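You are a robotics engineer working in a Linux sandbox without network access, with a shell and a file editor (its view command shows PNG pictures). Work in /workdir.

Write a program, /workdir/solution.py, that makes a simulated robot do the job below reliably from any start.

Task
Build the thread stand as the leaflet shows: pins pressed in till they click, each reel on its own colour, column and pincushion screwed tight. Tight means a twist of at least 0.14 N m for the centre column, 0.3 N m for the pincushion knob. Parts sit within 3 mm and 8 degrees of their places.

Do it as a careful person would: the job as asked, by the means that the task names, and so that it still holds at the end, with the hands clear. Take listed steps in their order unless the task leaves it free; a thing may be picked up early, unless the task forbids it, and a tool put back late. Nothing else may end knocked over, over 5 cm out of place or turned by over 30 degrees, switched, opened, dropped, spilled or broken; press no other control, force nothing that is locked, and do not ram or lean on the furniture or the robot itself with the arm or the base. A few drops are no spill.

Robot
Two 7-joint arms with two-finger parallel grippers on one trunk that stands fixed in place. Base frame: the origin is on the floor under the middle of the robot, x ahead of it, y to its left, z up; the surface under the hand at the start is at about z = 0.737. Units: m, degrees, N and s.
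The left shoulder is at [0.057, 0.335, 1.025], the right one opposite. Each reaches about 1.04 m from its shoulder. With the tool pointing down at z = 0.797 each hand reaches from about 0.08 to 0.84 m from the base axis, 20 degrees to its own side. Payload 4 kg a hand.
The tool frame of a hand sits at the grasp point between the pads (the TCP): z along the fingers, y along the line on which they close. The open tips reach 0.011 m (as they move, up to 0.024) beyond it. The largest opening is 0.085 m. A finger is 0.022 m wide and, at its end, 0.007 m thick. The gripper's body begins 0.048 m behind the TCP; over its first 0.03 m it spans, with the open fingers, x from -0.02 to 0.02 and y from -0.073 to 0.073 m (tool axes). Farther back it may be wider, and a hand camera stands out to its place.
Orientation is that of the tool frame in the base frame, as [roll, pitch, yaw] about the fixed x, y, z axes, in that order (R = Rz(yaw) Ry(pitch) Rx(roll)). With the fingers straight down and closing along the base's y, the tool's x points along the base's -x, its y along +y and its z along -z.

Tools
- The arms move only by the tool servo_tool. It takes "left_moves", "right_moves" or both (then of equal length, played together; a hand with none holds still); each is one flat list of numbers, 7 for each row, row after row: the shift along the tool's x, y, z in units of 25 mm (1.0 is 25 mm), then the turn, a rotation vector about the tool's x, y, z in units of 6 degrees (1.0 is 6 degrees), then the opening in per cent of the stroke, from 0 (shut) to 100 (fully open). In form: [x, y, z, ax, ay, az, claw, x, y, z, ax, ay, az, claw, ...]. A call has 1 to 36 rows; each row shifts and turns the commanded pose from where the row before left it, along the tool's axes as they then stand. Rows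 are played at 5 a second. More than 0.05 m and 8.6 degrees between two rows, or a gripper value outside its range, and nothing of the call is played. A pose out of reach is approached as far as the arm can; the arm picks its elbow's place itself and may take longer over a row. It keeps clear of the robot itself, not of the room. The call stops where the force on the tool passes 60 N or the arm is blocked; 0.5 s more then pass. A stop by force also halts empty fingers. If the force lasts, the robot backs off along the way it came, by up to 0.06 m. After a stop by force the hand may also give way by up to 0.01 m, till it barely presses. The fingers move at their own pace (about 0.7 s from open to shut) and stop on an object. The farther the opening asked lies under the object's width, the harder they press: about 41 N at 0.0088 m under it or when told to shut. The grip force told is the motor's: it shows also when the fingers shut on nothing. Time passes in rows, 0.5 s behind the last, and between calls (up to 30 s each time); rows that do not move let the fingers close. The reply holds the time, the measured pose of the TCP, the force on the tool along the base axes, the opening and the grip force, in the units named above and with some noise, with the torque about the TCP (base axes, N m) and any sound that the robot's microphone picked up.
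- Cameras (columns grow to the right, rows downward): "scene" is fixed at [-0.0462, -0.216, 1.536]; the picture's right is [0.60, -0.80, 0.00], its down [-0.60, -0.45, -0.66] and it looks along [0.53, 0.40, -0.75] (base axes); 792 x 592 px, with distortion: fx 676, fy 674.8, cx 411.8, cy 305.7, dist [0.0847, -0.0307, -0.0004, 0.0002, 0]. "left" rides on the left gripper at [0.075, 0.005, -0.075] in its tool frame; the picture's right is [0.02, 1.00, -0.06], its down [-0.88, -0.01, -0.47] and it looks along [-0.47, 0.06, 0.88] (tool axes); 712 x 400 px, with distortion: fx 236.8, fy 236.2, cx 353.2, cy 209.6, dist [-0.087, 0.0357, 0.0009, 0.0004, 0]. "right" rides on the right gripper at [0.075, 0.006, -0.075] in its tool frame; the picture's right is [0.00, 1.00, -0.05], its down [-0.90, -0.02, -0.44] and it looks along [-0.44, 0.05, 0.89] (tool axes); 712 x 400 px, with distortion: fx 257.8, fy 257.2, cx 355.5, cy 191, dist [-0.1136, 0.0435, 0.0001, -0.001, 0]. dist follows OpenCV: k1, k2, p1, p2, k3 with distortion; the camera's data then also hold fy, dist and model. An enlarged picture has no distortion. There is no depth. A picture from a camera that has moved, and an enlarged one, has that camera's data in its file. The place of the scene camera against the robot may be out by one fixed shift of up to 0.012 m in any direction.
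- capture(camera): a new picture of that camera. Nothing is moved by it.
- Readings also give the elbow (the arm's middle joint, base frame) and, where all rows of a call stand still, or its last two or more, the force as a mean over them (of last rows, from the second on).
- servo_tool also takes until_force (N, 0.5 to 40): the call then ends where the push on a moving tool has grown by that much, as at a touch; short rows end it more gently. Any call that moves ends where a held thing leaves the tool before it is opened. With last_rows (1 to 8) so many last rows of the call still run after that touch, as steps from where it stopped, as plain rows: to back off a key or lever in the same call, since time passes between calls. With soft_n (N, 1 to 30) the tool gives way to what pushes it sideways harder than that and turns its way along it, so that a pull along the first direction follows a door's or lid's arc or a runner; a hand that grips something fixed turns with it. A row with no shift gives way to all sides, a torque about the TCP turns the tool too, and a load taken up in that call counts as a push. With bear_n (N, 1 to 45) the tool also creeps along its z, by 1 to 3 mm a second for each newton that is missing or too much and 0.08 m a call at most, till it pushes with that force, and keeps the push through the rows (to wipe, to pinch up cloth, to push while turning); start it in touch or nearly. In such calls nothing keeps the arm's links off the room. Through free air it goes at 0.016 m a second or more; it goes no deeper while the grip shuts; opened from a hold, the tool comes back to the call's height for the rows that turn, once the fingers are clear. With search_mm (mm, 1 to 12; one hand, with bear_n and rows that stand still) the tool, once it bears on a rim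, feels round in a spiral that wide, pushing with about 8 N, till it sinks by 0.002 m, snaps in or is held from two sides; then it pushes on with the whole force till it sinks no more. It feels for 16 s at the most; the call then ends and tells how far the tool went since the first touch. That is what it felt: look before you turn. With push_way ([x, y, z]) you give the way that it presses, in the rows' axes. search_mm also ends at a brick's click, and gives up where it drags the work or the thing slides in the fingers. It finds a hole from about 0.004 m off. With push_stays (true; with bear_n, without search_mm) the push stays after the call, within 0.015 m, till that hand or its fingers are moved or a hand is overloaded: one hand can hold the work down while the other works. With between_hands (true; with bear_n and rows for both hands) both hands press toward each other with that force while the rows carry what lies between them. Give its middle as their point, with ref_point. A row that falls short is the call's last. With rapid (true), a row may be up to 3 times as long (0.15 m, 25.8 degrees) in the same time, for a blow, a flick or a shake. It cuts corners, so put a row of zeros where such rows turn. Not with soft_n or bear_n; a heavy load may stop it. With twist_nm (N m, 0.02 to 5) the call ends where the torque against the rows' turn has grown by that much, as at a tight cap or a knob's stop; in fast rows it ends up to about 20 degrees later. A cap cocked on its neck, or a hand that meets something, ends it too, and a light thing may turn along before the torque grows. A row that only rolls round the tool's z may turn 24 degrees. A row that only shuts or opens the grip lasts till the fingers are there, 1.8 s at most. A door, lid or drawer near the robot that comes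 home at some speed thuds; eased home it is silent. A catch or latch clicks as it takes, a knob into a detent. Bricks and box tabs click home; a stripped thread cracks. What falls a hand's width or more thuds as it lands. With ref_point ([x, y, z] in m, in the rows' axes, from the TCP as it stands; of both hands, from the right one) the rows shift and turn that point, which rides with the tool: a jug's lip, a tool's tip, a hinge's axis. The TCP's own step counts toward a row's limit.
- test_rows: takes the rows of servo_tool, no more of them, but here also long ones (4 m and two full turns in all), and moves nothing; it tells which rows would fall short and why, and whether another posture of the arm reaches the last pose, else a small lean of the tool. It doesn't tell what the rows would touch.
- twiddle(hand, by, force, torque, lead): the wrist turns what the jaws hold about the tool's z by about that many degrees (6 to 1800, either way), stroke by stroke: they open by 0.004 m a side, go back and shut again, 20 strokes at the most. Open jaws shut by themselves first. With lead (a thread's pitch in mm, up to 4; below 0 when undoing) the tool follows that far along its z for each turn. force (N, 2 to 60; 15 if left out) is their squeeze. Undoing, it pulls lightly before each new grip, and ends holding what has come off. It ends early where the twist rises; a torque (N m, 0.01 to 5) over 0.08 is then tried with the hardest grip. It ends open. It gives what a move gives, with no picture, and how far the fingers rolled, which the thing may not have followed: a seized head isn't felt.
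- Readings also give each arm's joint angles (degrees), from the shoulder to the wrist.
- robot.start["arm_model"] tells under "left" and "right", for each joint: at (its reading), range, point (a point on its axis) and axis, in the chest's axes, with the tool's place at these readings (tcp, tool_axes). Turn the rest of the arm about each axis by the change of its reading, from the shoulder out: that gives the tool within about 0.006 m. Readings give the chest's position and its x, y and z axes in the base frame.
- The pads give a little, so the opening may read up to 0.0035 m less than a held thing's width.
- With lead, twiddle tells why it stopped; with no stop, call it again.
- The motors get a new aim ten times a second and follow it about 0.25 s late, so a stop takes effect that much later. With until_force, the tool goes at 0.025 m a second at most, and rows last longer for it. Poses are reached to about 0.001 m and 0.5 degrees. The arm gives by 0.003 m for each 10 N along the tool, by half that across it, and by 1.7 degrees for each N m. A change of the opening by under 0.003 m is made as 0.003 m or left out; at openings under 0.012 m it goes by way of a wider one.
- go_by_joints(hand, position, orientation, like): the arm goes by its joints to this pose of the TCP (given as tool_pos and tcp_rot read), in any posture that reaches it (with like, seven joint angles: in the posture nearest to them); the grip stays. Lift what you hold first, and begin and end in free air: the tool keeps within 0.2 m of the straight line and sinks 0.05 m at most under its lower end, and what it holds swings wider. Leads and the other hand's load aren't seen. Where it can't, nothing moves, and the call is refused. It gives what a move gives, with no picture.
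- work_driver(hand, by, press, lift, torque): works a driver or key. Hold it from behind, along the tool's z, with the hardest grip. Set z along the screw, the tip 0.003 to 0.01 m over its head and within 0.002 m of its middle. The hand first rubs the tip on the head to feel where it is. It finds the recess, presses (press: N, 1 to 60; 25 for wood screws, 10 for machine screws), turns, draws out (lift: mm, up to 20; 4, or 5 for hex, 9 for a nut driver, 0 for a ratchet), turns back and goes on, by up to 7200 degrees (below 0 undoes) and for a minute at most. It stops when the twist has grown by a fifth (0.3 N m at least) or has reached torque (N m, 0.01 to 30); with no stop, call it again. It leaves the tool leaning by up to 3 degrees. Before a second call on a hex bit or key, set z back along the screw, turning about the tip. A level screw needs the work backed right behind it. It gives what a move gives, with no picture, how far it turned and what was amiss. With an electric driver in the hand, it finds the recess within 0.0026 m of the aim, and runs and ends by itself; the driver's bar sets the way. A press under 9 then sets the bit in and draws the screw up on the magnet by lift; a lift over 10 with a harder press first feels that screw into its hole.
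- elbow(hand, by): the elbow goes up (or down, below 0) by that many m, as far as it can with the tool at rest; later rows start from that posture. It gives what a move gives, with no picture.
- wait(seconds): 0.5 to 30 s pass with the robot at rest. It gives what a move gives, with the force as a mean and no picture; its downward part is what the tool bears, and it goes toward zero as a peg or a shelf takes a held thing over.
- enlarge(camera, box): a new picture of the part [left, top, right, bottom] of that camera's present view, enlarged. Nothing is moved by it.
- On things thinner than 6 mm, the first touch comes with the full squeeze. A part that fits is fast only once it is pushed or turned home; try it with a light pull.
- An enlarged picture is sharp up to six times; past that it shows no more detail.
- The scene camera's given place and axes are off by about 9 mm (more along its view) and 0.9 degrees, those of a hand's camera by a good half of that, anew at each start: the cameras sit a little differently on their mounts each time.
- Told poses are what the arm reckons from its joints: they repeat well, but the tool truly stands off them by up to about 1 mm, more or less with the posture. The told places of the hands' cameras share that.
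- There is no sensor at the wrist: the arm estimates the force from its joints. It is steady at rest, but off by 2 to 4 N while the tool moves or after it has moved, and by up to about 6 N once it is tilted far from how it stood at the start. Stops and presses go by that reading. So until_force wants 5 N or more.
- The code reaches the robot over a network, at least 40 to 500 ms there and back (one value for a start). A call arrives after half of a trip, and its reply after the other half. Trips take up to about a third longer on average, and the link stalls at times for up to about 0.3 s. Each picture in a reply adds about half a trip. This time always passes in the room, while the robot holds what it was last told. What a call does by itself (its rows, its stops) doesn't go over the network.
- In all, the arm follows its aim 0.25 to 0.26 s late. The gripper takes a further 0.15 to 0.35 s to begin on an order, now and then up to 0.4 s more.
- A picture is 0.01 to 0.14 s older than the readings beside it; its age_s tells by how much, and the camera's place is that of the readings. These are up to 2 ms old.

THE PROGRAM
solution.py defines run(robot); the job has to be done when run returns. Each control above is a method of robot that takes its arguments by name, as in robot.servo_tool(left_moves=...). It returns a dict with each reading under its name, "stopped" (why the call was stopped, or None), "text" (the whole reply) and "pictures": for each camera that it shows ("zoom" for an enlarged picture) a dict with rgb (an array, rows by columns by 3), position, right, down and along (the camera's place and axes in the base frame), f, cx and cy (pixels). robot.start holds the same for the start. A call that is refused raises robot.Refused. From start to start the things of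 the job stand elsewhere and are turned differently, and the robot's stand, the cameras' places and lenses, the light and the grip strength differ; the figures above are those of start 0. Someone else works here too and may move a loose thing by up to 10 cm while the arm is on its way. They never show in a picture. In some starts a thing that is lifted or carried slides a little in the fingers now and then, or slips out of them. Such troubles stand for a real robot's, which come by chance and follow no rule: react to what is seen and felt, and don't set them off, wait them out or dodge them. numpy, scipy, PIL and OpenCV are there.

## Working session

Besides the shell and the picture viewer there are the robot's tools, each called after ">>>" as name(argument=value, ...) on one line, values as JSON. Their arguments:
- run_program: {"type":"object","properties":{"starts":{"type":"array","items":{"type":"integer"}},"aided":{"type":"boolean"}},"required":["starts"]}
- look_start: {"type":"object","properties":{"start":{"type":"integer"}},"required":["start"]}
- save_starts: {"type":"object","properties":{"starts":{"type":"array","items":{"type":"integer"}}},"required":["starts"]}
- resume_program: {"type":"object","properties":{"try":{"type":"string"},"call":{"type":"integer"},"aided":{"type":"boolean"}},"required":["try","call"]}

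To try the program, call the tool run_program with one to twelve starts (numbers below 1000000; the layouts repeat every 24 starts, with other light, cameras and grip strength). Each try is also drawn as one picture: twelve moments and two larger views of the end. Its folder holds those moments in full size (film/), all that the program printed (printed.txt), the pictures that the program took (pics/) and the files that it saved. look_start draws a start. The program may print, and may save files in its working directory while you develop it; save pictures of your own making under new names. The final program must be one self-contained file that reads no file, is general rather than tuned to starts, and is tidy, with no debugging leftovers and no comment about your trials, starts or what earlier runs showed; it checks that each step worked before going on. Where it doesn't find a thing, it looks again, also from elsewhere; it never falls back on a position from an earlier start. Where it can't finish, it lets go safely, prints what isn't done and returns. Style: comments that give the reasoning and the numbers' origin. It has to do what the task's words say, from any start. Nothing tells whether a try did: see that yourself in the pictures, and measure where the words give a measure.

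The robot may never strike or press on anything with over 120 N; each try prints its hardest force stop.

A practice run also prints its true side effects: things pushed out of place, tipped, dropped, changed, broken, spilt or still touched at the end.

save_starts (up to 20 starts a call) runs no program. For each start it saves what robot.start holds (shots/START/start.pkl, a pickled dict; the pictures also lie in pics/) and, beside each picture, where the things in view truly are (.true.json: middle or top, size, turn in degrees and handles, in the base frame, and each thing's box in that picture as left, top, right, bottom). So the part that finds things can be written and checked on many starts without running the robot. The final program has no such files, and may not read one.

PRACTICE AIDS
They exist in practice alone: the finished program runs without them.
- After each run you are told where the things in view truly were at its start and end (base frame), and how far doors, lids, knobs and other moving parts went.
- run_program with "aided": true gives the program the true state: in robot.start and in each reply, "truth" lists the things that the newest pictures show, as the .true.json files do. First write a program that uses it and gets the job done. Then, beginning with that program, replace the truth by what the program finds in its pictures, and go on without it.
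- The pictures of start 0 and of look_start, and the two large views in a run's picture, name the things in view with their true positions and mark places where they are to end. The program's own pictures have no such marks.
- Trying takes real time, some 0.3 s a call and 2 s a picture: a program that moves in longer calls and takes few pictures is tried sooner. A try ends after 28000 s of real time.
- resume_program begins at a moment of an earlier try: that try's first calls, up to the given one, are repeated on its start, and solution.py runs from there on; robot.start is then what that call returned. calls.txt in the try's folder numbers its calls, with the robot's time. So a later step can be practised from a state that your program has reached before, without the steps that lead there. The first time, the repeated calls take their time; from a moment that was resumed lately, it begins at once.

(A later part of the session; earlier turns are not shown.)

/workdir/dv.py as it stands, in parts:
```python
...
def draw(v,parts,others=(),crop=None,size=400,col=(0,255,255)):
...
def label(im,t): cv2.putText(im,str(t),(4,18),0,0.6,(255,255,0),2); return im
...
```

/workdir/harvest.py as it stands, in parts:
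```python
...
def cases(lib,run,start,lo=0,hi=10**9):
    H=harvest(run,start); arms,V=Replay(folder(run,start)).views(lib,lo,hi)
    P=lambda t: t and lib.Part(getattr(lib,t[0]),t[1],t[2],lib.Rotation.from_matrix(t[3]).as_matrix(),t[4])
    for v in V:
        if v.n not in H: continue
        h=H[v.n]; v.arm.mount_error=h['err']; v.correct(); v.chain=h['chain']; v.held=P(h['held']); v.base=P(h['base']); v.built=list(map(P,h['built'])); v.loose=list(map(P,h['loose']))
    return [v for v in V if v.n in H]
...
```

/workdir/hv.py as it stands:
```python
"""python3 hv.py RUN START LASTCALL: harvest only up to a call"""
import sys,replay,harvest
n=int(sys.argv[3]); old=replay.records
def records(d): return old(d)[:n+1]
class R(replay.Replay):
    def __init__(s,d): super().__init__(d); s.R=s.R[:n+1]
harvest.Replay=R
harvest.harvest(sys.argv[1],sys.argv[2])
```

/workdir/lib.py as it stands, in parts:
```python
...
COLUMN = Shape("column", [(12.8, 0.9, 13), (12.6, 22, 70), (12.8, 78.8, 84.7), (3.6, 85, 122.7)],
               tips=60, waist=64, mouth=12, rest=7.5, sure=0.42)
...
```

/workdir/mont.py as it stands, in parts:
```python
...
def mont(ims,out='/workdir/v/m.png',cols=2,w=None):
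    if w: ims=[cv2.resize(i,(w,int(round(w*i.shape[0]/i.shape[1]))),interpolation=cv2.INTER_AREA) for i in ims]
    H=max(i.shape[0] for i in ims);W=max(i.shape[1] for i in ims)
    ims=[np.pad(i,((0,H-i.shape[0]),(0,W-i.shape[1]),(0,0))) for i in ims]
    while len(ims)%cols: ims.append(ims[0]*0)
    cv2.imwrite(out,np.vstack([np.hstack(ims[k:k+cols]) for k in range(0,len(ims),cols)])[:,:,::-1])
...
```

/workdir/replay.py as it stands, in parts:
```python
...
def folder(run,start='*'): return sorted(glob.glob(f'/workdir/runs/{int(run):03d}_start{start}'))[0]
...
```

```bash
cd /workdir && cat src/e_parts.py
```

```text
# ---------------------------------------------------------------- the parts and their outlines

COLOURS = ("red", "orange", "yellow", "green", "blue", "purple")    # the rings, anticlockwise
HOLES = 64 * heading(60 * np.arange(6))[:, :2]
CHANCE = 0.1        # support that an outline may find where there is nothing
PEGS = 37 * heading(72 * np.arange(5))[:, :2]


class Shape:
    """A kind of part, in mm as measured from close pictures. A set differs by one common scale.

    drums: cylinders (radius, bottom, top[, x, y]); marks: circles (radius, height[, x, y]);
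    dome: a flattened ball (radius, bottom, top);
    period: the turn after which it looks the same, if its turn shows at all;
    tips, waist: over its foot, where the finger tips end and where the pads bear;
    mouth: how far over its seat it first meets the hole, pin or stud;
    rest: how far over its seat it stops at most, once it has found the way on;
    sure: the support from which an outline is taken for this part.
    """

    def __init__(self, name, drums, marks=(), dome=None, period=0, reversible=False,
                 tips=0, waist=0, mouth=0, rest=3, sure=0.4):
        self.name, self.period, self.sure, self.reversible = name, period, sure, reversible
        self.tips, self.waist, self.mouth, self.rest = tips * MM, waist * MM, mouth * MM, rest * MM
        self.drums = np.array([(*drum, 0, 0)[:5] for drum in drums]) * MM
        self.marks = np.array([(*mark, 0, 0)[:4] for mark in marks]).reshape(-1, 4) * MM
        self.radius, self.height = self.drums[:, 0].max(), max([*self.drums[:, 2], *self.marks[:, 1]])
        # Rows of `rims`: a point, the way outward there, and -1 on a bottom rim, 1 on a top rim.
        circles = [(r, z, x, y, end) for r, *ends, x, y in self.drums for z, end in zip(ends, (-1, 1))]
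        self.rims = np.array([[*([x, y, z] + r * out), *out, end]
                              for r, z, x, y, end in circles + [(*mark, 0) for mark in self.marks]
                              for out in spokes(np.sqrt(r / MM) * 7)])
        skin = [np.zeros(3)]
        for r, bottom, top, x, y in self.drums:
            skin += [[x, y, z] + r * spokes(6 + r / MM) for z in [*np.arange(top, bottom, -0.007), bottom]]
            skin += [[x, y, top] + inner * spokes(6 + inner / MM) for inner in np.arange(0, r, 0.008)]
        self.dome = None
        if dome:
            r, bottom, top = np.array(dome) * MM
            self.dome = UP * (top + bottom) / 2, np.array([r, r, (top - bottom) / 2])
            skin += [self.dome[0] + self.dome[1] * unit(spokes(20) + slope * UP) for slope in (0, 0.5, 1.2, 4)]
        self.skin = np.vstack(skin)


DISC = Shape("disc", [(90, 3, 20.8)])
BASE = Shape("base", [(90, 3, 20.8), (3.7, 24, 35.2)],
             [(r, 24, *hole) for hole in HOLES for r in (10.86, 21)], period=60)
COLUMN = Shape("column", [(12.8, 0.9, 13), (12.6, 22, 70), (12.8, 78.8, 84.7), (3.6, 85, 122.7)],
               tips=60, waist=64, mouth=12, rest=7.5, sure=0.42)
PIN = Shape("pin", [(3.0, 1.1, 61)], [(1.95, 0), (1.95, 62)],
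            tips=35, waist=45, mouth=12, rest=9, sure=0.3, reversible=True)
REEL = Shape("reel", [(15, 0.5, 2.5), (14.3, 2.7, 41), (15, 41, 43.5)], [(3.7, 0), (3.7, 44)],
             tips=20, waist=31, mouth=50, sure=0.55, reversible=True)
TIER = Shape("tier", [(49.8, 1, 7.6), (16.9, 8, 27.8), *[(2.5, 8, 22, *peg) for peg in PEGS]], [(4.55, 27.9)],
             period=72, tips=15, waist=22, mouth=39, sure=0.35)
BOBBIN = Shape("bobbin", [(10.45, 0.4, 0.8), (9.8, 0.8, 10.5), (10.3, 10.9, 11.3)], [(3.17, 0), (3.17, 11.35)],
               tips=2.2, waist=8, mouth=14.5, sure=0.42, reversible=True)
CUSHION = Shape("pincushion", [(21.9, 0.8, 13.3), (13, 17, 33)], [(21.2, 14.3), (6.3, 38.9)], dome=(22.3, 9, 39.1),
                tips=4, waist=12, mouth=11, rest=12, sure=0.5)


def laden_tier(count):
    """The tier and that many bobbins as one shape: they show its turn far better than its thin pegs."""
    bobbins = [BOBBIN.drums / MM + [0, 8, 8, *peg] for peg in PEGS[:count]]
    return Shape("tier", np.vstack([TIER.drums / MM, *bobbins]), period=TIER.period, sure=TIER.sure)


class Part:
    """A shape at a place: `foot` is the middle of its underside, axes[:, 2] its axis."""

    def __init__(self, shape, foot, scale, axes=np.eye(3), colour=None):
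        self.shape, self.foot, self.scale, self.axes = shape, np.array(foot, float), scale, axes
        self.colour, self.name = colour, f"{colour or ''} {shape.name}".strip()
        self.radius, self.height = shape.radius * scale, shape.height * scale
        self.axis, self.turn = axes[:, 2], bearing(axes[:, 0])
        self.middle = self.foot + self.axis * self.height / 2
        self.tilt = np.degrees(np.arccos(np.clip(self.axis[2], -1, 1)))
        self.sure = shape.sure if self.tilt < 30 else max(0.85 * shape.sure, 0.36)

    @property
    def width(self):
        """Its width where the pads bear."""
        return 2 * self.scale * max(r for r, _, top, *_ in self.shape.drums if top > self.shape.waist)

    @property
    def skin(self):
        return self.place(self.shape.skin)

    def place(self, local):
        return self.foot + self.scale * np.asarray(local) @ self.axes.T

    def local(self, points):
        return (points - self.foot) @ self.axes / self.scale

    def moved(self, shift=0.0, turn=(0, 0, 0), grow=0.0):
        """The part shifted, and turned about its foot by a rotation vector in radians."""
        axes = Rotation.from_rotvec(turn).as_matrix() @ self.axes
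        return Part(self.shape, self.foot + shift, self.scale * (1 + grow), axes, self.colour)

    def carried(self, origin, axes, new_origin, new_axes):
        """The part after riding along with a frame."""
        turn = new_axes @ np.linalg.inv(axes)       # with the transpose, rounding errors would triple each time
        return Part(self.shape, new_origin + turn @ (self.foot - origin), self.scale, turn @ self.axes, self.colour)

    def reversed(self):
        """The same body, with its other end taken for the foot."""
        return Part(self.shape, 2 * self.middle - self.foot, self.scale, self.axes * [1, -1, -1], self.colour)

    def matches(self, other):
        """Whether the two are the same shape in much the same pose."""
        return (self.shape is other.shape and apart(self.middle, other.middle) < 0.004
                and abs(self.axis @ other.axis) > 0.98)

    def overlaps(self, other):
        """Whether the other part's core runs through this one."""
        core = self.local(other.place(np.outer([0.3, 0.5, 0.7], UP) * other.shape.height))[:, None]
        drums = self.shape.drums
        beside = np.linalg.norm(core[..., :2] - drums[:, 3:], axis=-1) - drums[:, 0]
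        beyond = np.maximum(drums[:, 1] - core[..., 2], core[..., 2] - drums[:, 2])
        return ((beside < 0.7 * other.radius) & (beyond < 0.5 * min(other.radius, other.height / 2))).any()

    def hides(self, points, eye):
        """Which of the points lie behind this part, seen from the eye."""
        drums = self.shape.drums
        start = self.local(points)[:, None]
        way = self.local(eye) - start + 1e-9
        aside = start[..., :2] - drums[:, 3:]
        ends = np.sort([(drums[:, k] - start[..., 2]) / way[..., 2] for k in (1, 2)], axis=0)
        nearest = -(aside * way[..., :2]).sum(-1) / (way[..., :2] ** 2).sum(-1)
        nearest = np.clip(nearest, np.maximum(ends[0], 0), ends[1])
        passes = np.linalg.norm(aside + nearest[..., None] * way[..., :2], axis=-1)
        hidden = ((ends[1] > 1e-3) & (passes < drums[:, 0] - 0.1 * MM)).any(1)
        if self.shape.dome:
            centre, radii = self.shape.dome
            start, way = (start[:, 0] - centre) / radii, unit(way[:, 0] / radii)
            hidden |= np.linalg.norm(start - way * np.minimum((start * way).sum(1), 0)[:, None], axis=1) < 0.99
        return hidden

    def outline(self, eye, others=()):
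        """Points on the edges that the eye sees, and the edges' directions there."""
        rims, seen_from = self.shape.rims, self.local(eye)
        # A rim is outline where only one of the two faces that meet in it is turned to the eye.
        sight = seen_from - rims[:, :3]
        rims = rims[(sight * rims[:, 3:6]).sum(1) * sight[:, 2] * rims[:, 6] <= 0]
        points, ways = [rims[:, :3]], [rims[:, [4, 3, 5]] * [-1, 1, 0]]
        for r, bottom, top, x, y in self.shape.drums:
            away = apart(seen_from, (x, y))
            if away > r:
                # A flank gets the more points, the less it is foreshortened.
                count = int((top - bottom) / 0.0025 * away / np.linalg.norm(seen_from - top * UP))
                heights = np.linspace(bottom, top, count + 2)[1:-1, None] * UP
                for side in (-1, 1):
                    out = heading(bearing(seen_from[:2] - (x, y)) + side * np.degrees(np.arccos(r / away)))
                    points.append([x, y, 0] + r * out + heights)
                    ways.append(np.tile(UP, (count, 1)))
        if self.shape.dome:     # stretched to a unit ball, it shows a circle
            centre, radii = self.shape.dome
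            sight = (seen_from - centre) / radii
            ring = Rotation.align_vectors([sight], [UP])[0].apply(spokes(32))
            points.append(centre + radii * (sight / (sight @ sight) + ring * np.sqrt(abs(1 - 1 / (sight @ sight)))))
            ways.append(unit(radii * np.cross(sight, ring)))
        points, ways = self.place(np.vstack(points)), np.vstack(ways) @ self.axes.T
        seen = ~np.any([part.hides(points, eye) for part in (self, *others)], axis=0)
        return points[seen], ways[seen]


def support(part, views, shifts=np.zeros((1, 3)), blur=MM, others=()):
    """How well the views show the part's outline after each of the shifts: 0 by chance, 1 at best."""
    total, weight = np.zeros((2, len(shifts)))
    for view in views:
        points, ways = part.outline(view.eye, others)
        if len(points) == 0:
            continue
        along = view.project(points + 1e-4 * ways) - view.project(points)
        angle = 2 * np.arctan2(along[:, 1], along[:, 0])
        field = view.edge_field(max(1, round(blur / view.pixel_size(part.middle))))
        found = cv2.remap(field, *view.project_shifted(points, shifts), cv2.INTER_LINEAR).reshape(len(shifts), -1)
        total += found @ np.float32(heading(np.degrees(angle))).ravel() / len(points)
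        weight += found @ np.float32(np.tile(UP, len(points))) / len(points)
    return total / np.maximum(weight, min(2.5, 0.4 * len(views)))


def run_ons(part):
    """Shifts at which support counts against a fallen part: a board's edge may look like it, but runs on."""
    if not 30 < part.tilt < 150:
        return []
    along, across = part.axis, unit(np.cross(part.axis, UP))
    if part.height < 2 * part.radius:
        along, across = across, along
    length = max(part.height, 2 * part.radius)
    return [way * length * along + side * MM * across for way in (-1, 1) for side in (-0.7, 0, 0.7)]


def score(part, views, others=()):
    """The support for a fitted part. Much blur would wash a pin's faint edges out."""
    shifts = np.array([np.zeros(3), *run_ons(part)])
    here, *beyond = support(part, views, shifts, min(0.5 * MM, part.radius / 12), others)
    return here - max([CHANCE, *beyond]) + CHANCE


def nudge(part, views, shifts, others=()):
    """The part after that shift which gives it the most support."""
    return part.moved(shifts[support(part, views, shifts, min(MM, part.radius / 6), others).argmax()])


def fit(part, views, reach, free, others=(), frame=np.eye(3)):
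    """The part moved so that its outline lies on the views' edges, which are within `reach`.

    `free` tells how far it may well be off: by three shifts (mm) and three turns (degrees)
    in the axes of `frame`, and in size (per cent).
    """
    spread = np.array(free) * ([MM] * 3 + [np.pi / 180] * 3 + [0.01])
    state, fitted = np.zeros(7), part
    for window in reach * np.array([1, 1, 0.7, 0.5, 0.35, 0.25, 0.15, 0, 0]):
        rows, misses, noises = [], [], []
        for view in views:
            points, ways = fitted.outline(view.eye, others)
            across = unit(np.cross(ways, points - view.eye))
            near = max(window, 2.5 * view.pixel_size(fitted.middle), 0.6 * MM)
            miss, found = view.edge_offsets(points, across, near)
            lever = points - fitted.foot
            rows.append(np.c_[across @ frame, np.cross(lever, across) @ frame, (lever * across).sum(1)][found])
            misses.append(miss[found])
            noises.append(np.full(found.sum(), near / 4))
        rows, misses, noises = np.vstack(rows) * spread, np.hstack(misses), np.hstack(noises)
        step = np.zeros(7)
        for _ in range(4):      # least squares with Cauchy weights against stray edges
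            weights = 1 / (noises ** 2 + (misses - rows @ step) ** 2)
            step = np.linalg.solve(rows.T * weights @ rows + np.eye(7), rows.T * weights @ misses - state)
        state += step
        change = state * spread
        fitted = part.moved(frame @ change[:3], frame @ change[3:6], change[6])
    return fitted


def scan(poses, views, grid, least):
    """Tries each pose, given over the origin, at each point of the grid. Returns the hits, best first."""
    tile, step = 20, apart(grid[0, 0], grid[0, 1])
    scores = np.zeros((len(poses), *grid.shape[:2]), np.float32)
    for i, j in itertools.product(*(range(0, n, tile) for n in grid.shape[:2])):
        # Within a tile the part is seen from much the same side, so one outline serves.
        cells = grid[i:i + tile, j:j + tile]
        centre = cells.mean((0, 1))
        near = nearest_views(views, centre + poses[0].middle)
        for k, pose in enumerate(poses):
            found = support(pose.moved(centre), near, cells.reshape(-1, 3) - centre, step / 2.5)
            scores[k, i:i + tile, j:j + tile] = found.reshape(cells.shape[:2])
    to_cells = np.array([grid[1, 0] - grid[0, 0], grid[0, 1] - grid[0, 0]])[:, :2] / step ** 2
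    for pose, found in zip(poses, scores):
        beyond = [ndimage.shift(found, to_cells @ shift[:2], order=1) for shift in run_ons(pose)]
        found -= np.max(beyond, axis=0, initial=CHANCE) - CHANCE
    best = scores.max(0)
    peaks = np.argwhere((best == ndimage.maximum_filter(best, 5)) & (best > least))
    peaks = sorted(peaks, key=lambda peak: -best[tuple(peak)])
    return [poses[scores[:, i, j].argmax()].moved(grid[i, j]) for i, j in peaks]


def nearest_views(views, point):
    """The eight nearest views, as far as possible of those that show the point or its surroundings."""
    around = point + 0.02 * spokes(4)
    return sorted(views, key=lambda view: (not view.shows(around).any(), np.linalg.norm(view.eye - point)))[:8]


def settle(part, views, reach, free, others=(), frame=np.eye(3)):
    """Fits a roughly placed part, its turn included. Returns it with its score."""
    part = fit(part, views, reach, free, others, frame)
    if part.shape.period:
        half = part.shape.period // 2
        turns = [part.moved(turn=part.axis * np.radians(angle)) for angle in range(-half, half, 3)]
        part = max(turns, key=lambda turned: support(turned, views, others=others)[0])
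        part = fit(part, views, reach, free, others, frame)
    return part, score(part, views, others)
```

```bash
cd /workdir && for d in runs/02[6-9]_* runs/030_*; do echo "== $d"; awk '/STEP pincushion/{p=1} p' $d/log.txt 2>/dev/null | grep -E "stud|down|feel|twiddle|load" | head -6 | cut -c1-140; done
```

```text
== runs/026_start11
876   load (0.1 0.0 -0.0) [0.718 0.716] (-0.0 0.0 0.2) -0.0918
879   load (-0.5 -0.1 -0.0) [0.664 0.671] (-0.1 -0.1 -0.6) -0.225
880   stud (0.0 -0.6 0.0)
884   down (-0.1 -0.1 7.7) stopped in row 5 (ri 
885   twiddle (0.2 0.5 -1.4) 2 1.7e+03  
887   twiddle (0.3 0.2 -4.6) 4 1.77e+03  
== runs/026_start15
== runs/026_start22
== runs/026_start5
816   load (-0.1 -0.3 0.0) [0.695 0.698] (-0.1 -0.3 -0.2) -0.253
839   load (-0.5 -0.3 0.0) [0.68 0.702] (-0.2 -0.3 -0.8) -0.25
842   load (-0.2 -0.2 -0.0) [0.673 0.697] (-0.1 -0.3 -0.4) -0.301
843   stud (0.1 -0.2 0.0)
847   down (-0.2 0.2 7.4) stopped in row 6 (le 
848   twiddle (-0.2 -0.1 -1.3) 2 1.59e+03  
== runs/027_start1
758   load (0.2 -0.1 -0.0) [0.685 0.688] (0.1 -0.1 -0.1) -0.349
761   load (0.0 -0.1 0.0) [0.639 0.647] (0.1 -0.0 -0.4) -0.558
762   stud (0.2 -0.2 0.0)
766   down (-0.5 -0.2 6.9) stopped in row 8 (ri 
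767   twiddle (0.3 0.6 -2.8) 2 1.31e+03  
769   twiddle (0.0 -0.0 -4.5) 4 1.38e+03  
== runs/027_start15
942   load (-0.1 -0.3 -0.0) [0.674 0.693] (-0.0 -0.3 -0.7) -1.09
945   load (-0.4 0.3 -0.0) [0.636 0.664] (-0.0 0.2 -1.0) -1.01
946   stud (-0.1 -0.4 0.0)
950   down (-0.4 -0.4 7.5) stopped in row 8 (le 
951   twiddle (-0.1 0.0 0.8) 2 1.89e+03  
953   twiddle (-0.3 0.2 -2.3) 4 1.95e+03  
== runs/027_start2
971   load (-0.7 0.2 0.0) [0.697 0.703] (-0.2 0.1 -0.5) -0.0329
994   load (0.0 -0.0 -0.0) [0.672 0.678] (-0.2 0.0 0.1) -0.668
997   load (0.3 0.2 0.0) [0.66 0.683] (-0.5 0.3 -0.0) -2.07
998   stud (0.4 -0.5 0.0)
1002   down (-0.0 -0.0 7.5) stopped in row 7 (le 
1003   twiddle (-0.3 0.8 -1.1) 2 1.8e+03  
== runs/027_start22
965   load (-0.3 0.2 -0.0) [0.593 0.597] (-0.2 0.2 -0.3) -0.173
988   load (0.1 0.2 0.0) [0.611 0.624] (0.1 0.2 -0.6) -1.07
991   load (-0.1 0.2 0.0) [0.563 0.572] (-0.1 0.2 -0.5) -0.937
992   stud (-0.6 -0.9 0.0)
996   down (-0.5 0.2 6.8) stopped in row 8 (le 
997   twiddle (0.3 0.0 0.0) 2 1.81e+03  
== runs/028_start0
858   load (0.4 -0.2 0.0) [0.735 0.737] (0.1 -0.2 0.2) -0.574
861   load (0.5 0.2 0.0) [0.677 0.682] (0.1 0.2 0.3) -0.49
862   stud (0.5 -0.3 0.0)
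866   down (-0.2 -0.2 8.3) stopped in row 6 (le 
867   twiddle (0.0 0.1 -3.4) 2 1.58e+03  
869   twiddle (0.3 -0.1 -3.4) 4 1.65e+03  
== runs/028_start10
763   load (-0.1 -0.2 0.0) [0.593 0.595] (-0.1 -0.2 -0.1) -0.396
766   load (0.1 -0.0 0.0) [0.553 0.555] (-0.1 -0.0 -0.1) -0.542
767   stud (-0.1 0.1 0.0)
771   down (-0.2 -0.0 8.0) stopped in row 8 (ri 
772   twiddle (-0.7 -0.2 -1.3) 2 1.35e+03  
774   twiddle (-0.7 -0.6 -3.7) 4 1.41e+03  
== runs/028_start12
767   load (-0.2 0.1 -0.0) [0.678 0.682] (-0.1 0.2 -0.3) -0.54
770   load (-0.1 -0.0 -0.0) [0.651 0.655] (-0.2 -0.1 0.0) -0.397
771   stud (-0.5 -0.2 0.0)
775   down (-0.4 0.0 9.1) stopped in row 6 (ri 
776   twiddle (0.4 0.1 -2.3) 2 1.56e+03  
778   twiddle (0.2 -0.2 -3.5) 4 1.63e+03  
== runs/028_start14
703   load (0.1 -0.1 -0.0) [0.713 0.717] (0.0 -0.1 -0.2) -0.579
706   load (-0.2 0.3 -0.0) [0.692 0.702] (-0.1 0.3 -0.5) -0.715
707   stud (0.2 -0.7 0.0)
711   down (-0.1 -0.4 5.7) stopped in row 7 (ri 
712   twiddle (-0.6 0.1 -2.2) 2 1.32e+03  
714   twiddle (-0.9 -0.6 -3.8) 4 1.38e+03  
== runs/028_start4
1067   load (0.3 -0.2 -0.0) [0.592 0.592] (0.2 -0.2 0.0) -0.212
1070   load (-0.3 -0.1 0.0) [0.535 0.545] (0.0 -0.0 -0.7) -0.34
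1071   stud (0.3 -0.2 0.0)
1075   down (0.6 0.4 9.1) stopped in row 7 (ri 
1076   twiddle (-0.3 0.3 0.7) 2 1.91e+03  
1078   twiddle (-0.5 -0.0 -3.2) 4 1.98e+03  
== runs/028_start6
== runs/028_start7
684   load (-0.0 -0.3 -0.0) [0.566 0.572] (0.0 -0.3 -0.5) -0.807
687   load (-0.1 -0.2 -0.0) [0.523 0.525] (-0.0 -0.2 -0.3) -0.534
688   stud (-0.4 0.4 0.0)
692   down (-0.5 -0.1 6.8) stopped in row 6 (ri 
693   twiddle (0.4 -0.5 -0.4) 2 1.26e+03  
695   twiddle (0.7 0.2 -3.3) 4 1.32e+03  
== runs/028_start9
718   load (-0.2 0.1 -0.0) [0.603 0.609] (-0.1 0.1 -0.5) -0.816
721   load (-0.2 0.4 0.0) [0.565 0.57] (-0.0 0.4 -0.5) -0.368
722   stud (0.5 1.0 0.0)
726   down (-0.5 -0.7 8.1) stopped in row 7 (ri 
727   twiddle (-0.7 -1.0 -0.1) 2 1.39e+03  
729   twiddle (0.0 0.7 -4.1) 4 1.45e+03  
== runs/029_start10
== runs/030_start10
1014   load (-0.7 -0.1 0.0) [0.593 0.595] (-0.1 -0.1 -1.4) -0.996
1017   load (0.8 0.1 0.0) [0.49 0.541] (-0.1 0.1 1.7) -0.121
1018   stud (-0.9 0.1 0.0)
1022   down (0.3 -0.3 11.7) stopped in row 6 (ri 
1023   twiddle (-0.3 0.4 -1.3) 2 1.71e+03  
1025   twiddle (-0.3 0.1 -4.4) 4 1.77e+03  
== runs/030_start16
846   load (0.1 -0.1 -0.0) [0.711 0.718] (0.0 -0.1 -0.2) -0.453
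872   load (-0.9 -0.3 0.0) [0.581 0.595] (-0.5 -0.4 -1.8) -1.96
875   load (-0.7 -0.0 -0.0) [0.568 0.564] (-0.2 -0.1 -1.1) -0.443
876   stud (-0.7 -0.7 0.0)
880   down (-0.9 0.2 5.9) stopped in row 9 (le 
881   twiddle (0.3 0.2 -1.3) 2 1.59e+03  
== runs/030_start17
893   load (-0.2 -0.1 0.0) [0.607 0.611] (-0.2 -0.1 -0.2) -0.545
896   load (-1.0 0.2 0.0) [0.543 0.549] (-0.9 0.2 -0.4) -0.67
897   stud (0.7 -1.0 0.0)
901   down (-0.3 -0.4 6.7) stopped in row 7 (ri 
902   twiddle (0.1 0.7 -1.2) 2 1.68e+03  
904   twiddle (0.3 1.0 -3.8) 3.97 1.74e+03  
== runs/030_start18
885   load (0.1 -0.5 -0.0) [0.589 0.596] (0.0 -0.4 -0.3) -0.711
889   load (-0.4 -0.7 -0.0) [0.536 0.543] (-0.1 -0.6 -0.7) -0.706
890   stud (1.3 0.1 0.0)
894   down (-0.7 0.2 7.3) stopped in row 7 (ri 
895   twiddle (0.3 -0.5 -0.7) 2 1.52e+03  
897   twiddle (0.5 -0.8 -4.1) 4 1.58e+03  
== runs/030_start19
832   load (0.0 0.0 0.0) [0.677 0.678] (-0.1 0.0 0.0) -0.212
835   load (-0.4 0.3 0.0) [0.648 0.655] (-0.1 0.3 -0.6) -0.416
836   stud (0.8 -0.3 0.0)
840   down (-0.0 -0.4 7.0) stopped in row 9 (ri 
841   twiddle (-0.2 0.2 -0.6) 2 1.39e+03  
843   twiddle (-0.3 -0.5 -3.8) 4 1.45e+03  
== runs/030_start20
859   load (-0.6 -0.3 -0.0) [0.603 0.62] (-0.2 -0.3 -0.6) -0.316
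862   load (-0.8 0.3 0.0) [0.561 0.575] (-0.2 0.4 -0.9) -0.337
863   stud (-0.4 -0.0 0.0)
867   down (-0.1 0.8 9.1) stopped in row 8 (ri 
868   twiddle (-0.0 1.9 -1.5) 0.5 1.59e+03 the grip shut on nothing thud
1057   load SLID (0.0 0.1 -0.0) [0.332 0.479] (-7.3 -0.0 -2.5) -25.7
== runs/030_start21
824   load (0.1 0.2 0.0) [0.599 0.601] (0.0 0.2 -0.2) -0.519
921   load (-1.2 0.0 -0.0) [0.608 0.602] (-0.2 -0.0 -0.9) 0.156
924   load SLID (-1.4 0.1 0.0) [0.556 0.566] (-0.7 0.3 -2.1) -2.22
925   stud (-0.1 -0.7 0.0)
929   down (0.8 0.1 7.8) stopped in row 8 (ri 
932   twiddle (-0.7 0.3 -2.1) 2 1.74e+03  
== runs/030_start23
951   load (-0.8 -0.2 0.0) [0.677 0.708] (-0.1 -0.3 -1.5) -0.897
954   load (-0.7 -0.2 0.0) [0.686 0.697] (-0.1 -0.2 -1.2) -0.794
955   stud (0.2 0.2 0.0)
959   down (-0.7 -0.6 6.8) stopped in row 8 (ri 
960   twiddle (1.1 0.8 -1.9) 2 1.62e+03  
962   twiddle (0.5 0.0 -4.3) 3.97 1.69e+03  
== runs/030_start4
792   load (-0.3 -0.1 -0.0) [0.59 0.604] (-0.0 -0.1 -0.7) -0.507
796   load (-0.4 -0.2 0.0) [0.537 0.54] (-0.2 -0.2 -0.6) -0.472
797   stud (0.7 -0.1 0.0)
801   down (-0.9 -0.1 5.5) stopped in row 8 (ri 
802   twiddle (0.6 0.5 -1.8) 2 1.36e+03  
804   twiddle (0.9 1.0 -3.2) 4 1.42e+03  
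== runs/030_start6
1034   load (0.3 0.1 0.0) [0.726 0.729] (0.1 0.1 -0.0) -0.548
1037   load (0.3 -0.1 0.0) [0.71 0.713] (0.1 -0.1 0.0) -0.454
1038   stud (0.3 0.4 0.0)
1042   down (-0.6 0.5 6.4) stopped in row 8 (le 
1043   twiddle (-0.2 -0.8 -1.1) 2 1.77e+03  
1045   twiddle (-0.4 -0.6 -4.8) 4 1.83e+03  
```

```bash
cd /workdir && ls runs/030_start20/film runs/030_start20/pics | head -40; ls runs/030_start20/pics | wc -l; cat harvest.py; cat dv.py; cat mont.py; cat replay.py; cat dev_tail.py
```

```text
runs/030_start20/film:
00_0s.png
01_49s.png
02_99s.png
03_352s.png
04_548s.png
05_837s.png
06_1156s.png
07_1426s.png
08_1764s.png
09_2433s.png
10_3003s.png
11_3553s.png

runs/030_start20/pics:
000_left.json
000_left.png
000_right.json
000_right.png
000_scene.json
000_scene.png
003_zoom.json
003_zoom.png
004_zoom.json
004_zoom.png
008_zoom.json
008_zoom.png
009_zoom.json
009_zoom.png
018_zoom.json
018_zoom.png
022_zoom.json
022_zoom.png
026_zoom.json
026_zoom.png
030_zoom.json
030_zoom.png
032_zoom.json
032_zoom.png
034_zoom.json
968
"""harvest(run,start): for each enlarge call: caller, job's parts at that time (plain data)"""
import sys,gc,io,os,pickle,types,numpy as np
from replay import *
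def harvest(run,start):
    d=folder(run,start); f=d+'/harvest.pkl'
    if not os.path.exists(f):
        m=types.ModuleType('old'); exec(compile(open(d+'/solution.py').read(),'old','exec'),m.__dict__)
        R=Replay(d); m._LOG['file']=io.StringIO(); out={}; look=m.Arm.look
        names={v:k for k,v in m.__dict__.items() if type(v) is m.Shape}
        P=lambda p: p and (names[p.shape],p.foot,p.scale,p.axes,p.colour)
        def spy(arm,*a):
            fr=sys._getframe(1); chain=[]; job=None
            while fr:
                chain.append(fr.f_code.co_name)
                job=job or next((o for o in fr.f_locals.values() if type(o) is m.Job),None)
                fr=fr.f_back
            v=look(arm,*a)
            out[R.n]=dict(chain=chain[:3],held=P(arm.held) if arm.load else None,base=P(job.base),built=[P(p) for p in job.built],loose=[P(p) for p in job.loose],err=arm.mount_error)
            return v
        m.Arm.look=spy
        try: m._run(R)
        except (Diverged,Exception) as e: print('ended',repr(e))
        pickle.dump(out,open(f,'wb'))
    return pickle.load(open(f,'rb'))
def cases(lib,run,start,lo=0,hi=10**9):
    H=harvest(run,start); arms,V=Replay(folder(run,start)).views(lib,lo,hi)
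    P=lambda t: t and lib.Part(getattr(lib,t[0]),t[1],t[2],lib.Rotation.from_matrix(t[3]).as_matrix(),t[4])
    for v in V:
        if v.n not in H: continue
        h=H[v.n]; v.arm.mount_error=h['err']; v.correct(); v.chain=h['chain']; v.held=P(h['held']); v.base=P(h['base']); v.built=list(map(P,h['built'])); v.loose=list(map(P,h['loose']))
    return [v for v in V if v.n in H]
if __name__=='__main__':
    for s in sys.argv[2:]: harvest(sys.argv[1],s)
import lib,numpy as np,cv2,pickle,time,types
from lib import *
from replay import *
from mont import mont
def draw(v,parts,others=(),crop=None,size=400,col=(0,255,255)):
    if not isinstance(parts,(list,tuple)): parts=[parts]
    im=v.rgb.copy(); im[v.free==0]=im[v.free==0]*0.8+np.array([30,0,0]); k=1; o=np.zeros(2)
    if crop:
        c=v.project(parts[0].middle); h=crop/v.pixel_size(parts[0].middle); k=size/2/h; o=c-h
        im=cv2.warpAffine(im,np.array([[k,0,-o[0]*k],[0,k,-o[1]*k]]),(size,size),flags=cv2.INTER_CUBIC)
    for p in parts:
        for u in (v.project(p.outline(v.eye,others)[0])-o)*k:
            if abs(u).max()<5000: cv2.circle(im,tuple(np.round(u*16).astype(int)),14,col,-1,cv2.LINE_AA,4)
    return im
def label(im,t): cv2.putText(im,str(t),(4,18),0,0.6,(255,255,0),2); return im
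def oldviews(path):
    X=pickle.load(open('/workdir/cal0.pkl','rb')); out=[]
    for p in pickle.load(open(path,'rb')):
        if p['hand']=='scene': continue
        a=types.SimpleNamespace(position=p['pose'][0],axes=p['pose'][1],gap=0.085,mount_error=X[p['hand']][:6])
        v=View(a,p); v.tag=p['tag']; out.append(v)
    return out
def desc(p): return f'{p.shape.name} {np.round(p.foot*1e3,1)} s{p.scale:.3f} tilt {p.tilt:.1f} turn {p.turn:.0f}'
import os
if os.path.exists('/workdir/v/m.png'): os.remove('/workdir/v/m.png')
import sys,cv2,numpy as np,pickle,os
def mont(ims,out='/workdir/v/m.png',cols=2,w=None):
    if w: ims=[cv2.resize(i,(w,int(round(w*i.shape[0]/i.shape[1]))),interpolation=cv2.INTER_AREA) for i in ims]
    H=max(i.shape[0] for i in ims);W=max(i.shape[1] for i in ims)
    ims=[np.pad(i,((0,H-i.shape[0]),(0,W-i.shape[1]),(0,0))) for i in ims]
    while len(ims)%cols: ims.append(ims[0]*0)
    cv2.imwrite(out,np.vstack([np.hstack(ims[k:k+cols]) for k in range(0,len(ims),cols)])[:,:,::-1])
if __name__=='__main__':
    import glob
    if os.path.exists('v/m.png'): os.remove('v/m.png')
    d=glob.glob(f'runs/{int(sys.argv[1]):03d}_start*')[0]
    fs=sorted(f for f in glob.glob(f'{d}/pics/*.png') if '/000_' not in f)
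    ims=[]
    for n in eval('np.r_['+sys.argv[2]+']'):
        i=cv2.imread(fs[n])[:,:,::-1].copy(); cv2.putText(i,str(n),(5,25),0,0.9,(255,255,0),2); ims.append(i)
    mont(ims,'v/m.png',int(sys.argv[3]) if len(sys.argv)>3 else 2,int(sys.argv[4]) if len(sys.argv)>4 else None)
import pickle,glob,cv2,numpy as np
np.set_printoptions(precision=4,suppress=True,linewidth=170)
def folder(run,start='*'): return sorted(glob.glob(f'/workdir/runs/{int(run):03d}_start{start}'))[0]
def records(d):
    out=[]
    with open(d+'/rec.pkl','rb') as f:
        while True:
            try: out.append(pickle.load(f))
            except Exception: return out
class Diverged(BaseException): pass
class Replay:
    class Refused(Exception): pass
    def __init__(s,d):
        s.d=d; s.R=records(d); s.start=s.R[0][2]; s.n=0
        fs=sorted(glob.glob(d+'/pics/*.png'),key=lambda f:int(f.split('/')[-1].split('_')[0]))
        idx=[i for i,r in enumerate(s.R) if i and isinstance(r[2],dict) and r[2]['pictures']]
        s.files=dict(zip(idx,fs[len(fs)-len(idx):]))
    def reply(s,i):
        r=dict(s.R[i][2])
        r['pictures']={n:dict(p,rgb=cv2.imread(s.files[i])[:,:,::-1].copy()) for n,p in r['pictures'].items()}
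        return r
    def __getattr__(s,name):
        def call(**k):
            s.n+=1
            if s.n>=len(s.R) or s.R[s.n][0]!=name: raise Diverged(f'call {s.n}: {name} vs {s.R[s.n][0] if s.n<len(s.R) else None}')
            if isinstance(s.R[s.n][2],str): raise s.Refused(s.R[s.n][2])
            return s.reply(s.n)
        return call
    def views(s,lib,lo=0,hi=10**9):
        arms={h:lib.Arm(s,h) for h in ('left','right')}; out=[]
        for i,(name,k,r) in enumerate(s.R[:hi]):
            if isinstance(r,str): continue
            if 'left_tool_pos' in r:
                for a in arms.values(): a.read(r)
            if name=='enlarge' and i>=lo:
                v=lib.View(arms[k['camera']],s.reply(i)['pictures']['zoom']); v.n=i; v.truth=r.get('truth'); out.append(v)
        return arms,out


# ======== development only ========
import pickle as _pk, time as _time, traceback as _tb


class _Rec:
    def __init__(s, robot):
        s._r = robot; s.start = robot.start; s.Refused = robot.Refused; s.n = 0
        s._f = open('rec.pkl', 'wb'); _pk.dump(('start', {}, robot.start), s._f)

    def __getattr__(s, name):
        def call(**k):
            try:
                r = getattr(s._r, name)(**k)
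            except s.Refused as e:
                _pk.dump((name, k, str(e)), s._f); s._f.flush(); raise
            s.n += 1
            c = dict(r); c['pictures'] = {n: {a: b for a, b in p.items() if a != 'rgb'} for n, p in (r.get('pictures') or {}).items()}
            _pk.dump((name, k, c), s._f); s._f.flush()
            return r
        return call


_run = run


def run(robot):
    t = _time.time(); c = _time.process_time()
    try:
        _LOG.update(robot=_Rec(robot), file=open('log.txt', 'w'))
        _run(_LOG['robot'])
    except Exception:
        print(_tb.format_exc()[-900:])
    print('real %.0f cpu %.0f' % (_time.time() - t, _time.process_time() - c))
```

```bash
cd /workdir && cat > t17.py <<'E'
from replay import *
import sys
R=records(folder(30,20))
for i in (866,867,868):
    r=R[i][2]
    print(i,r['text'][:1500]); print({k:r[k] for k in r if 'right' in k})
for i in (863,):
    for t in R[i][2]['truth']: print(t)
E
python3 t17.py | cut -c1-1800; (time OMP_NUM_THREADS=1 python3 hv.py 30 20 1260) 2>&1 | tail -5
```

```text
866 time: 1563.0
left_tool_pos: [0.4397, 0.4444, 1.02]
left_tcp_rot: [-179.8, -0.1, 0.1]
left_wrist_force: [1.1, 2.6, -0.2]
left_torque: [-0.24, 0.11, -0.02]
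left_finger_gap: 0.03
left_grasp_force: 0.1
left_joint angles: [0.5, 13.8, 22.0, 96.3, -5.3, 70.8, 22.6]
left_elbow: [0.1631, 0.3348, 1.433]
right_tool_pos: [0.4451, 0.1043, 0.9166]
right_tcp_rot: [179.9, 0.1, 50.0]
right_wrist_force: [-0.3, -1.3, -0.6]
right_torque: [-0.04, -0.07, 0.29]
right_finger_gap: 0.0439
right_grasp_force: 91.8
right_joint angles: [41.6, 43.7, -13.8, 66.9, 10.2, 70.6, -5.1]
right_elbow: [0.28, -0.142, 1.3301]
right joints allow a turn about the tool's z of: [200.0, -200.0]
chest position: [0.0001, 0.0001, 1.0247]
chest axes: [[1.0, 0.0, 0.0], [0.0, 1.0, 0.0], [0.0, 0.0, 1.0]]
{'right_tool_pos': [0.4451, 0.1043, 0.9166], 'right_tcp_rot': [179.9, 0.1, 50.0], 'right_wrist_force': [-0.3, -1.3, -0.6], 'right_torque': [-0.04, -0.07, 0.29], 'right_finger_gap': 0.0439, 'right_grasp_force': 91.8, 'right_joint angles': [41.6, 43.7, -13.8, 66.9, 10.2, 70.6, -5.1], 'right_elbow': [0.28, -0.142, 1.3301], "right joints allow a turn about the tool's z of": [200.0, -200.0]}
867 time: 1565.3
left_tool_pos: [0.4397, 0.4444, 1.02]
left_tcp_rot: [-179.8, -0.1, 0.1]
left_wrist_force: [1.0, 2.6, -0.2]
left_torque: [-0.22, 0.08, -0.02]
left_finger_gap: 0.03
left_grasp_force: 0.1
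left_joint angles: [0.5, 13.8, 22.0, 96.3, -5.3, 70.8, 22.6]
left_elbow: [0.1631, 0.3348, 1.433]
right_tool_pos: [0.4452, 0.1046, 0.9106]
right_tcp_rot: [179.9, 0.1, 50.0]
right_wrist_force: [-1.5, -1.5, 0.7]
right_torque: [0.07, -0.19, 0.09]
right_finger_gap: 0.0439
right_grasp_force: 91.6
right_joint angles: [41.6, 44.1, -13.7, 67.3, 10.3, 69.8, -5.2]
right_elbow: [0.282, -0.1398, 1.3279]
right joints allow a turn about the tool's z of: [200.0, -210.0]
chest position: [0.0001, 0.0001, 1.0247]
chest axes: [[1.0, 0.0, 0.0], [0.0, 1.0, 0.0], [0.0, 0.0, 1.0]]
stopped in row 8 (right hand): the force on the tool changed by as much as was asked; the commanded pose now lies on the row's line, as far along as the tool got
{'right_tool_pos': [0.4452, 0.1046, 0.9106], 'right_tcp_rot': [179.9, 0.1, 50.0], 'right_wrist_force': [-1.5, -1.5, 0.7], 'right_torque': [0.07, -0.19, 0.09], 'right_finger_gap': 0.0439, 'right_grasp_force': 91.6, 'right_joint angles': [41.6, 44.1, -13.7, 67.3, 10.3, 69.8, -5.2], 'right_elbow': [0.282, -0.1398, 1.3279], "right joints allow a turn about the tool's z of": [200.0, -210.0], 'stopped in row 8 (right hand)': "the force on the tool changed by as much as was asked; the commanded pose now lies on the row's line, as far along as the tool got"}
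868 time: 1589.6
left_tool_pos: [0.4397, 0.4444, 1.02]
left_tcp_rot: [-179.8, -0.1, 0.1]
left_wrist_force: [1.1, 2.5, -0.4]
left_mean force: [1.15, 2.53, -0.36]
left_torque: [-0.18, 0.15, -0.05]
left_finger_gap: 0.03
left_grasp_force: 0.0
left_joint angles: [0.5, 13.8, 22.0, 96.3, -5.3, 70.8, 22.6]
left_elbow: [0.1631, 0.3348, 1.433]
right_tool_pos: [0.4446, 0.1053, 0.9087]
right_tcp_rot: [-179.7, 0.1, 50.4]
right_wrist_force: [-0.1, -0.8, 0.5]
right_mean force: [-0.19, -0.63, 1.05]
right_torque: [0.02, 0.13, 0.04]
right_finger_gap: 0.0
right_grasp_force: 77.3
right_joint angles: [41.6, 44.2, -13.6, 67.5, 9.8, 69.5, -4.4]
right_elbow: [0.282, -0.1399, 1.3269]
chest position: [0.0001, 0.0001, 1.0247]
chest axes: [[1.0, 0.0, 0.0], [0.0, 1.0, 0.0], [0.0, 0.0, 1.0]]
heard: thud
fingers rolled: 180.0
strokes: 2
stopped: the grip shut on nothing
{'right_tool_pos': [0.4446, 0.1053, 0.9087], 'right_tcp_rot': [-179.7, 0.1, 50.4], 'right_wrist_force': [-0.1, -0.8, 0.5], 'right_mean force': [-0.19, -0.63, 1.05], 'right_torque': [0.02, 0.13, 0.04], 'right_finger_gap': 0.0, 'right_grasp_force': 77.3, 'right_joint angles': [41.6, 44.2, -13.6, 67.5, 9.8, 69.5, -4.4], 'right_elbow': [0.282, -0.1399, 1.3269]}
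{'name': 'thread stand base', 'centre': [0.444, 0.103, 0.757], 'size': [0.178, 0.178, 0.036], 'yaw': -96.0, 'tilt': 0, 'foot_top_z': [0.739, 0.775]}
{'name': 'red cotton reel', 'centre': [0.382, 0.108, 0.785], 'size': [0.031, 0.029, 0.043], 'yaw': -48.0, 'tilt': 0, 'foot_top_z': [0.763, 0.806]}
{'name': 'orange cotton reel', 'centre': [0.408, 0.052, 0.785], 'size': [0.031, 0.029, 0.043], 'yaw': 104.0, 'tilt': 0, 'foot_top_z': [0.763, 0.806]}
{'name': 'yellow cotton reel', 'centre': [0.471, 0.045, 0.785], 'size': [0.031, 0.029, 0.043], 'yaw': -92.0, 'tilt': 0, 'foot_top_z': [0.763, 0.806]}
{'name': 'green cotton reel', 'centre': [0.507, 0.096, 0.785], 'size': [0.031, 0.029, 0.043], 'yaw': 66.0, 'tilt': 0, 'foot_top_z': [0.763, 0.806]}
{'name': 'blue cotton reel', 'centre': [0.481, 0.154, 0.785], 'size': [0.031, 0.029, 0.043], 'yaw': 117.0, 'tilt': 0, 'foot_top_z': [0.763, 0.806]}
{'name': 'purple cotton reel', 'centre': [0.418, 0.16, 0.785], 'size': [0.031, 0.029, 0.043], 'yaw': 133.0, 'tilt': 0, 'foot_top_z': [0.763, 0.806]}
{'name': 'wound bobbin', 'centre': [0.409, 0.107, 0.861], 'size': [0.021, 0.021, 0.011], 'yaw': -104.0, 'tilt': 0, 'foot_top_z': [0.855, 0.866]}
{'name': 'wound bobbin', 'centre': [0.472, 0.078, 0.861], 'size': [0.021, 0.021, 0.011], 'yaw': -109.0, 'tilt': 0, 'foot_top_z': [0.855, 0.866]}
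{'name': 'wound bobbin', 'centre': [0.477, 0.12, 0.861], 'size': [0.021, 0.021, 0.011], 'yaw': 79.0, 'tilt': 0, 'foot_top_z': [0.855, 0.866]}
{'name': 'wound bobbin', 'centre': [0.43, 0.07, 0.861], 'size': [0.021, 0.021, 0.011], 'yaw': -75.0, 'tilt': 0, 'foot_top_z': [0.855, 0.866]}
{'name': 'wound bobbin', 'centre': [0.439, 0.139, 0.861], 'size': [0.021, 0.021, 0.011], 'yaw': -70.0, 'tilt': 0, 'foot_top_z': [0.855, 0.866]}
{'name': 'bobbin tier', 'centre': [0.445, 0.103, 0.861], 'size': [0.099, 0.094, 0.028], 'yaw': -25.0, 'tilt': 0, 'foot_top_z': [0.847, 0.875]}
{'name': 'spool pin', 'centre': [0.381, 0.109, 0.782], 'size': [0.006, 0.006, 0.061], 'yaw': -160.0, 'tilt': 0, 'foot_top_z': [0.751, 0.812]}
{'name': 'spool pin', 'centre': [0.481, 0.154, 0.782], 'size': [0.006, 0.006, 0.061], 'yaw': 107.0, 'tilt': 0, 'foot_top_z': [0.751, 0.812]}
{'name': 'spool pin', 'centre': [0.418, 0.16, 0.782], 'size': [0.006, 0.006, 0.061], 'yaw': 150.0, 'tilt': 0, 'foot_top_z': [0.751, 0.812]}
ended Diverged('call 1261: servo_tool vs None')

real	6m9.938s
user	6m9.109s
sys	0m2.008s
```

```bash
cd /workdir && cat > t17.py <<'E'
from dv import *
from harvest import cases
V=cases(lib,30,20,859,864)
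ims=[]
for v in V:
    col=[p for p in v.built if p.shape is COLUMN]
    ims.append(label(draw(v,[v.held]+col),v.n))
ims.append(V[-1].rgb)
mont(ims,cols=2)
E
OMP_NUM_THREADS=1 python3 t17.py
```

```text
(no output)
```

View /workdir/v/m.png

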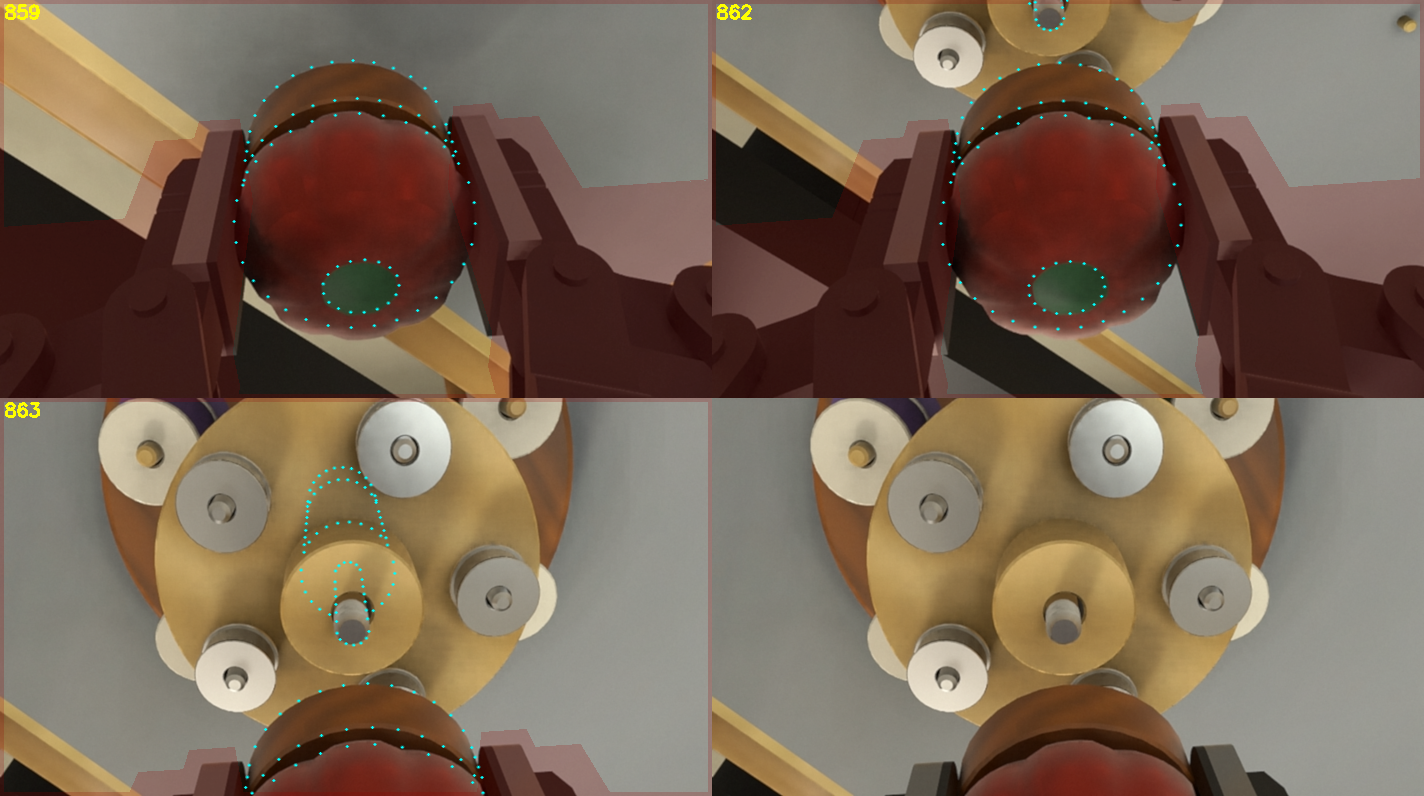

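```bash
cd /workdir; for d in runs/01[0-9]_* runs/02[0-9]_* runs/030_*; do [ -f $d/log.txt ] || continue; awk -v d=$d '/STEP/{p=($0 ~ /pincushion|column/); s=$3} p && /feel/{print d, s, prev; print d, s, $0} {prev=$0}' $d/log.txt; done | cut -c1-170
```

```text
runs/018_start13 pincushion 420   down (1.7 -0.1 14.9) stopped in row 3 (left hand): the force  
runs/018_start13 pincushion 421   feel (3.5 -1.0 13.3) d): it sank and bears again, or is held from two sides 
runs/018_start13 pincushion 430   down (0.5 0.0 12.7) stopped in row 4 (left hand): the force  
runs/018_start13 pincushion 431   feel (2.3 -0.3 11.7)  
runs/030_start20 pincushion 1597   down (0.3 0.2 20.0) stopped in row 5 (ri 
runs/030_start20 pincushion 1598   feel (-1.1 3.8 19.9)  
runs/030_start20 pincushion 1607   down (0.2 -0.3 19.9) stopped in row 4 (ri 
runs/030_start20 pincushion 1608   feel (-2.2 3.3 19.7)  
```

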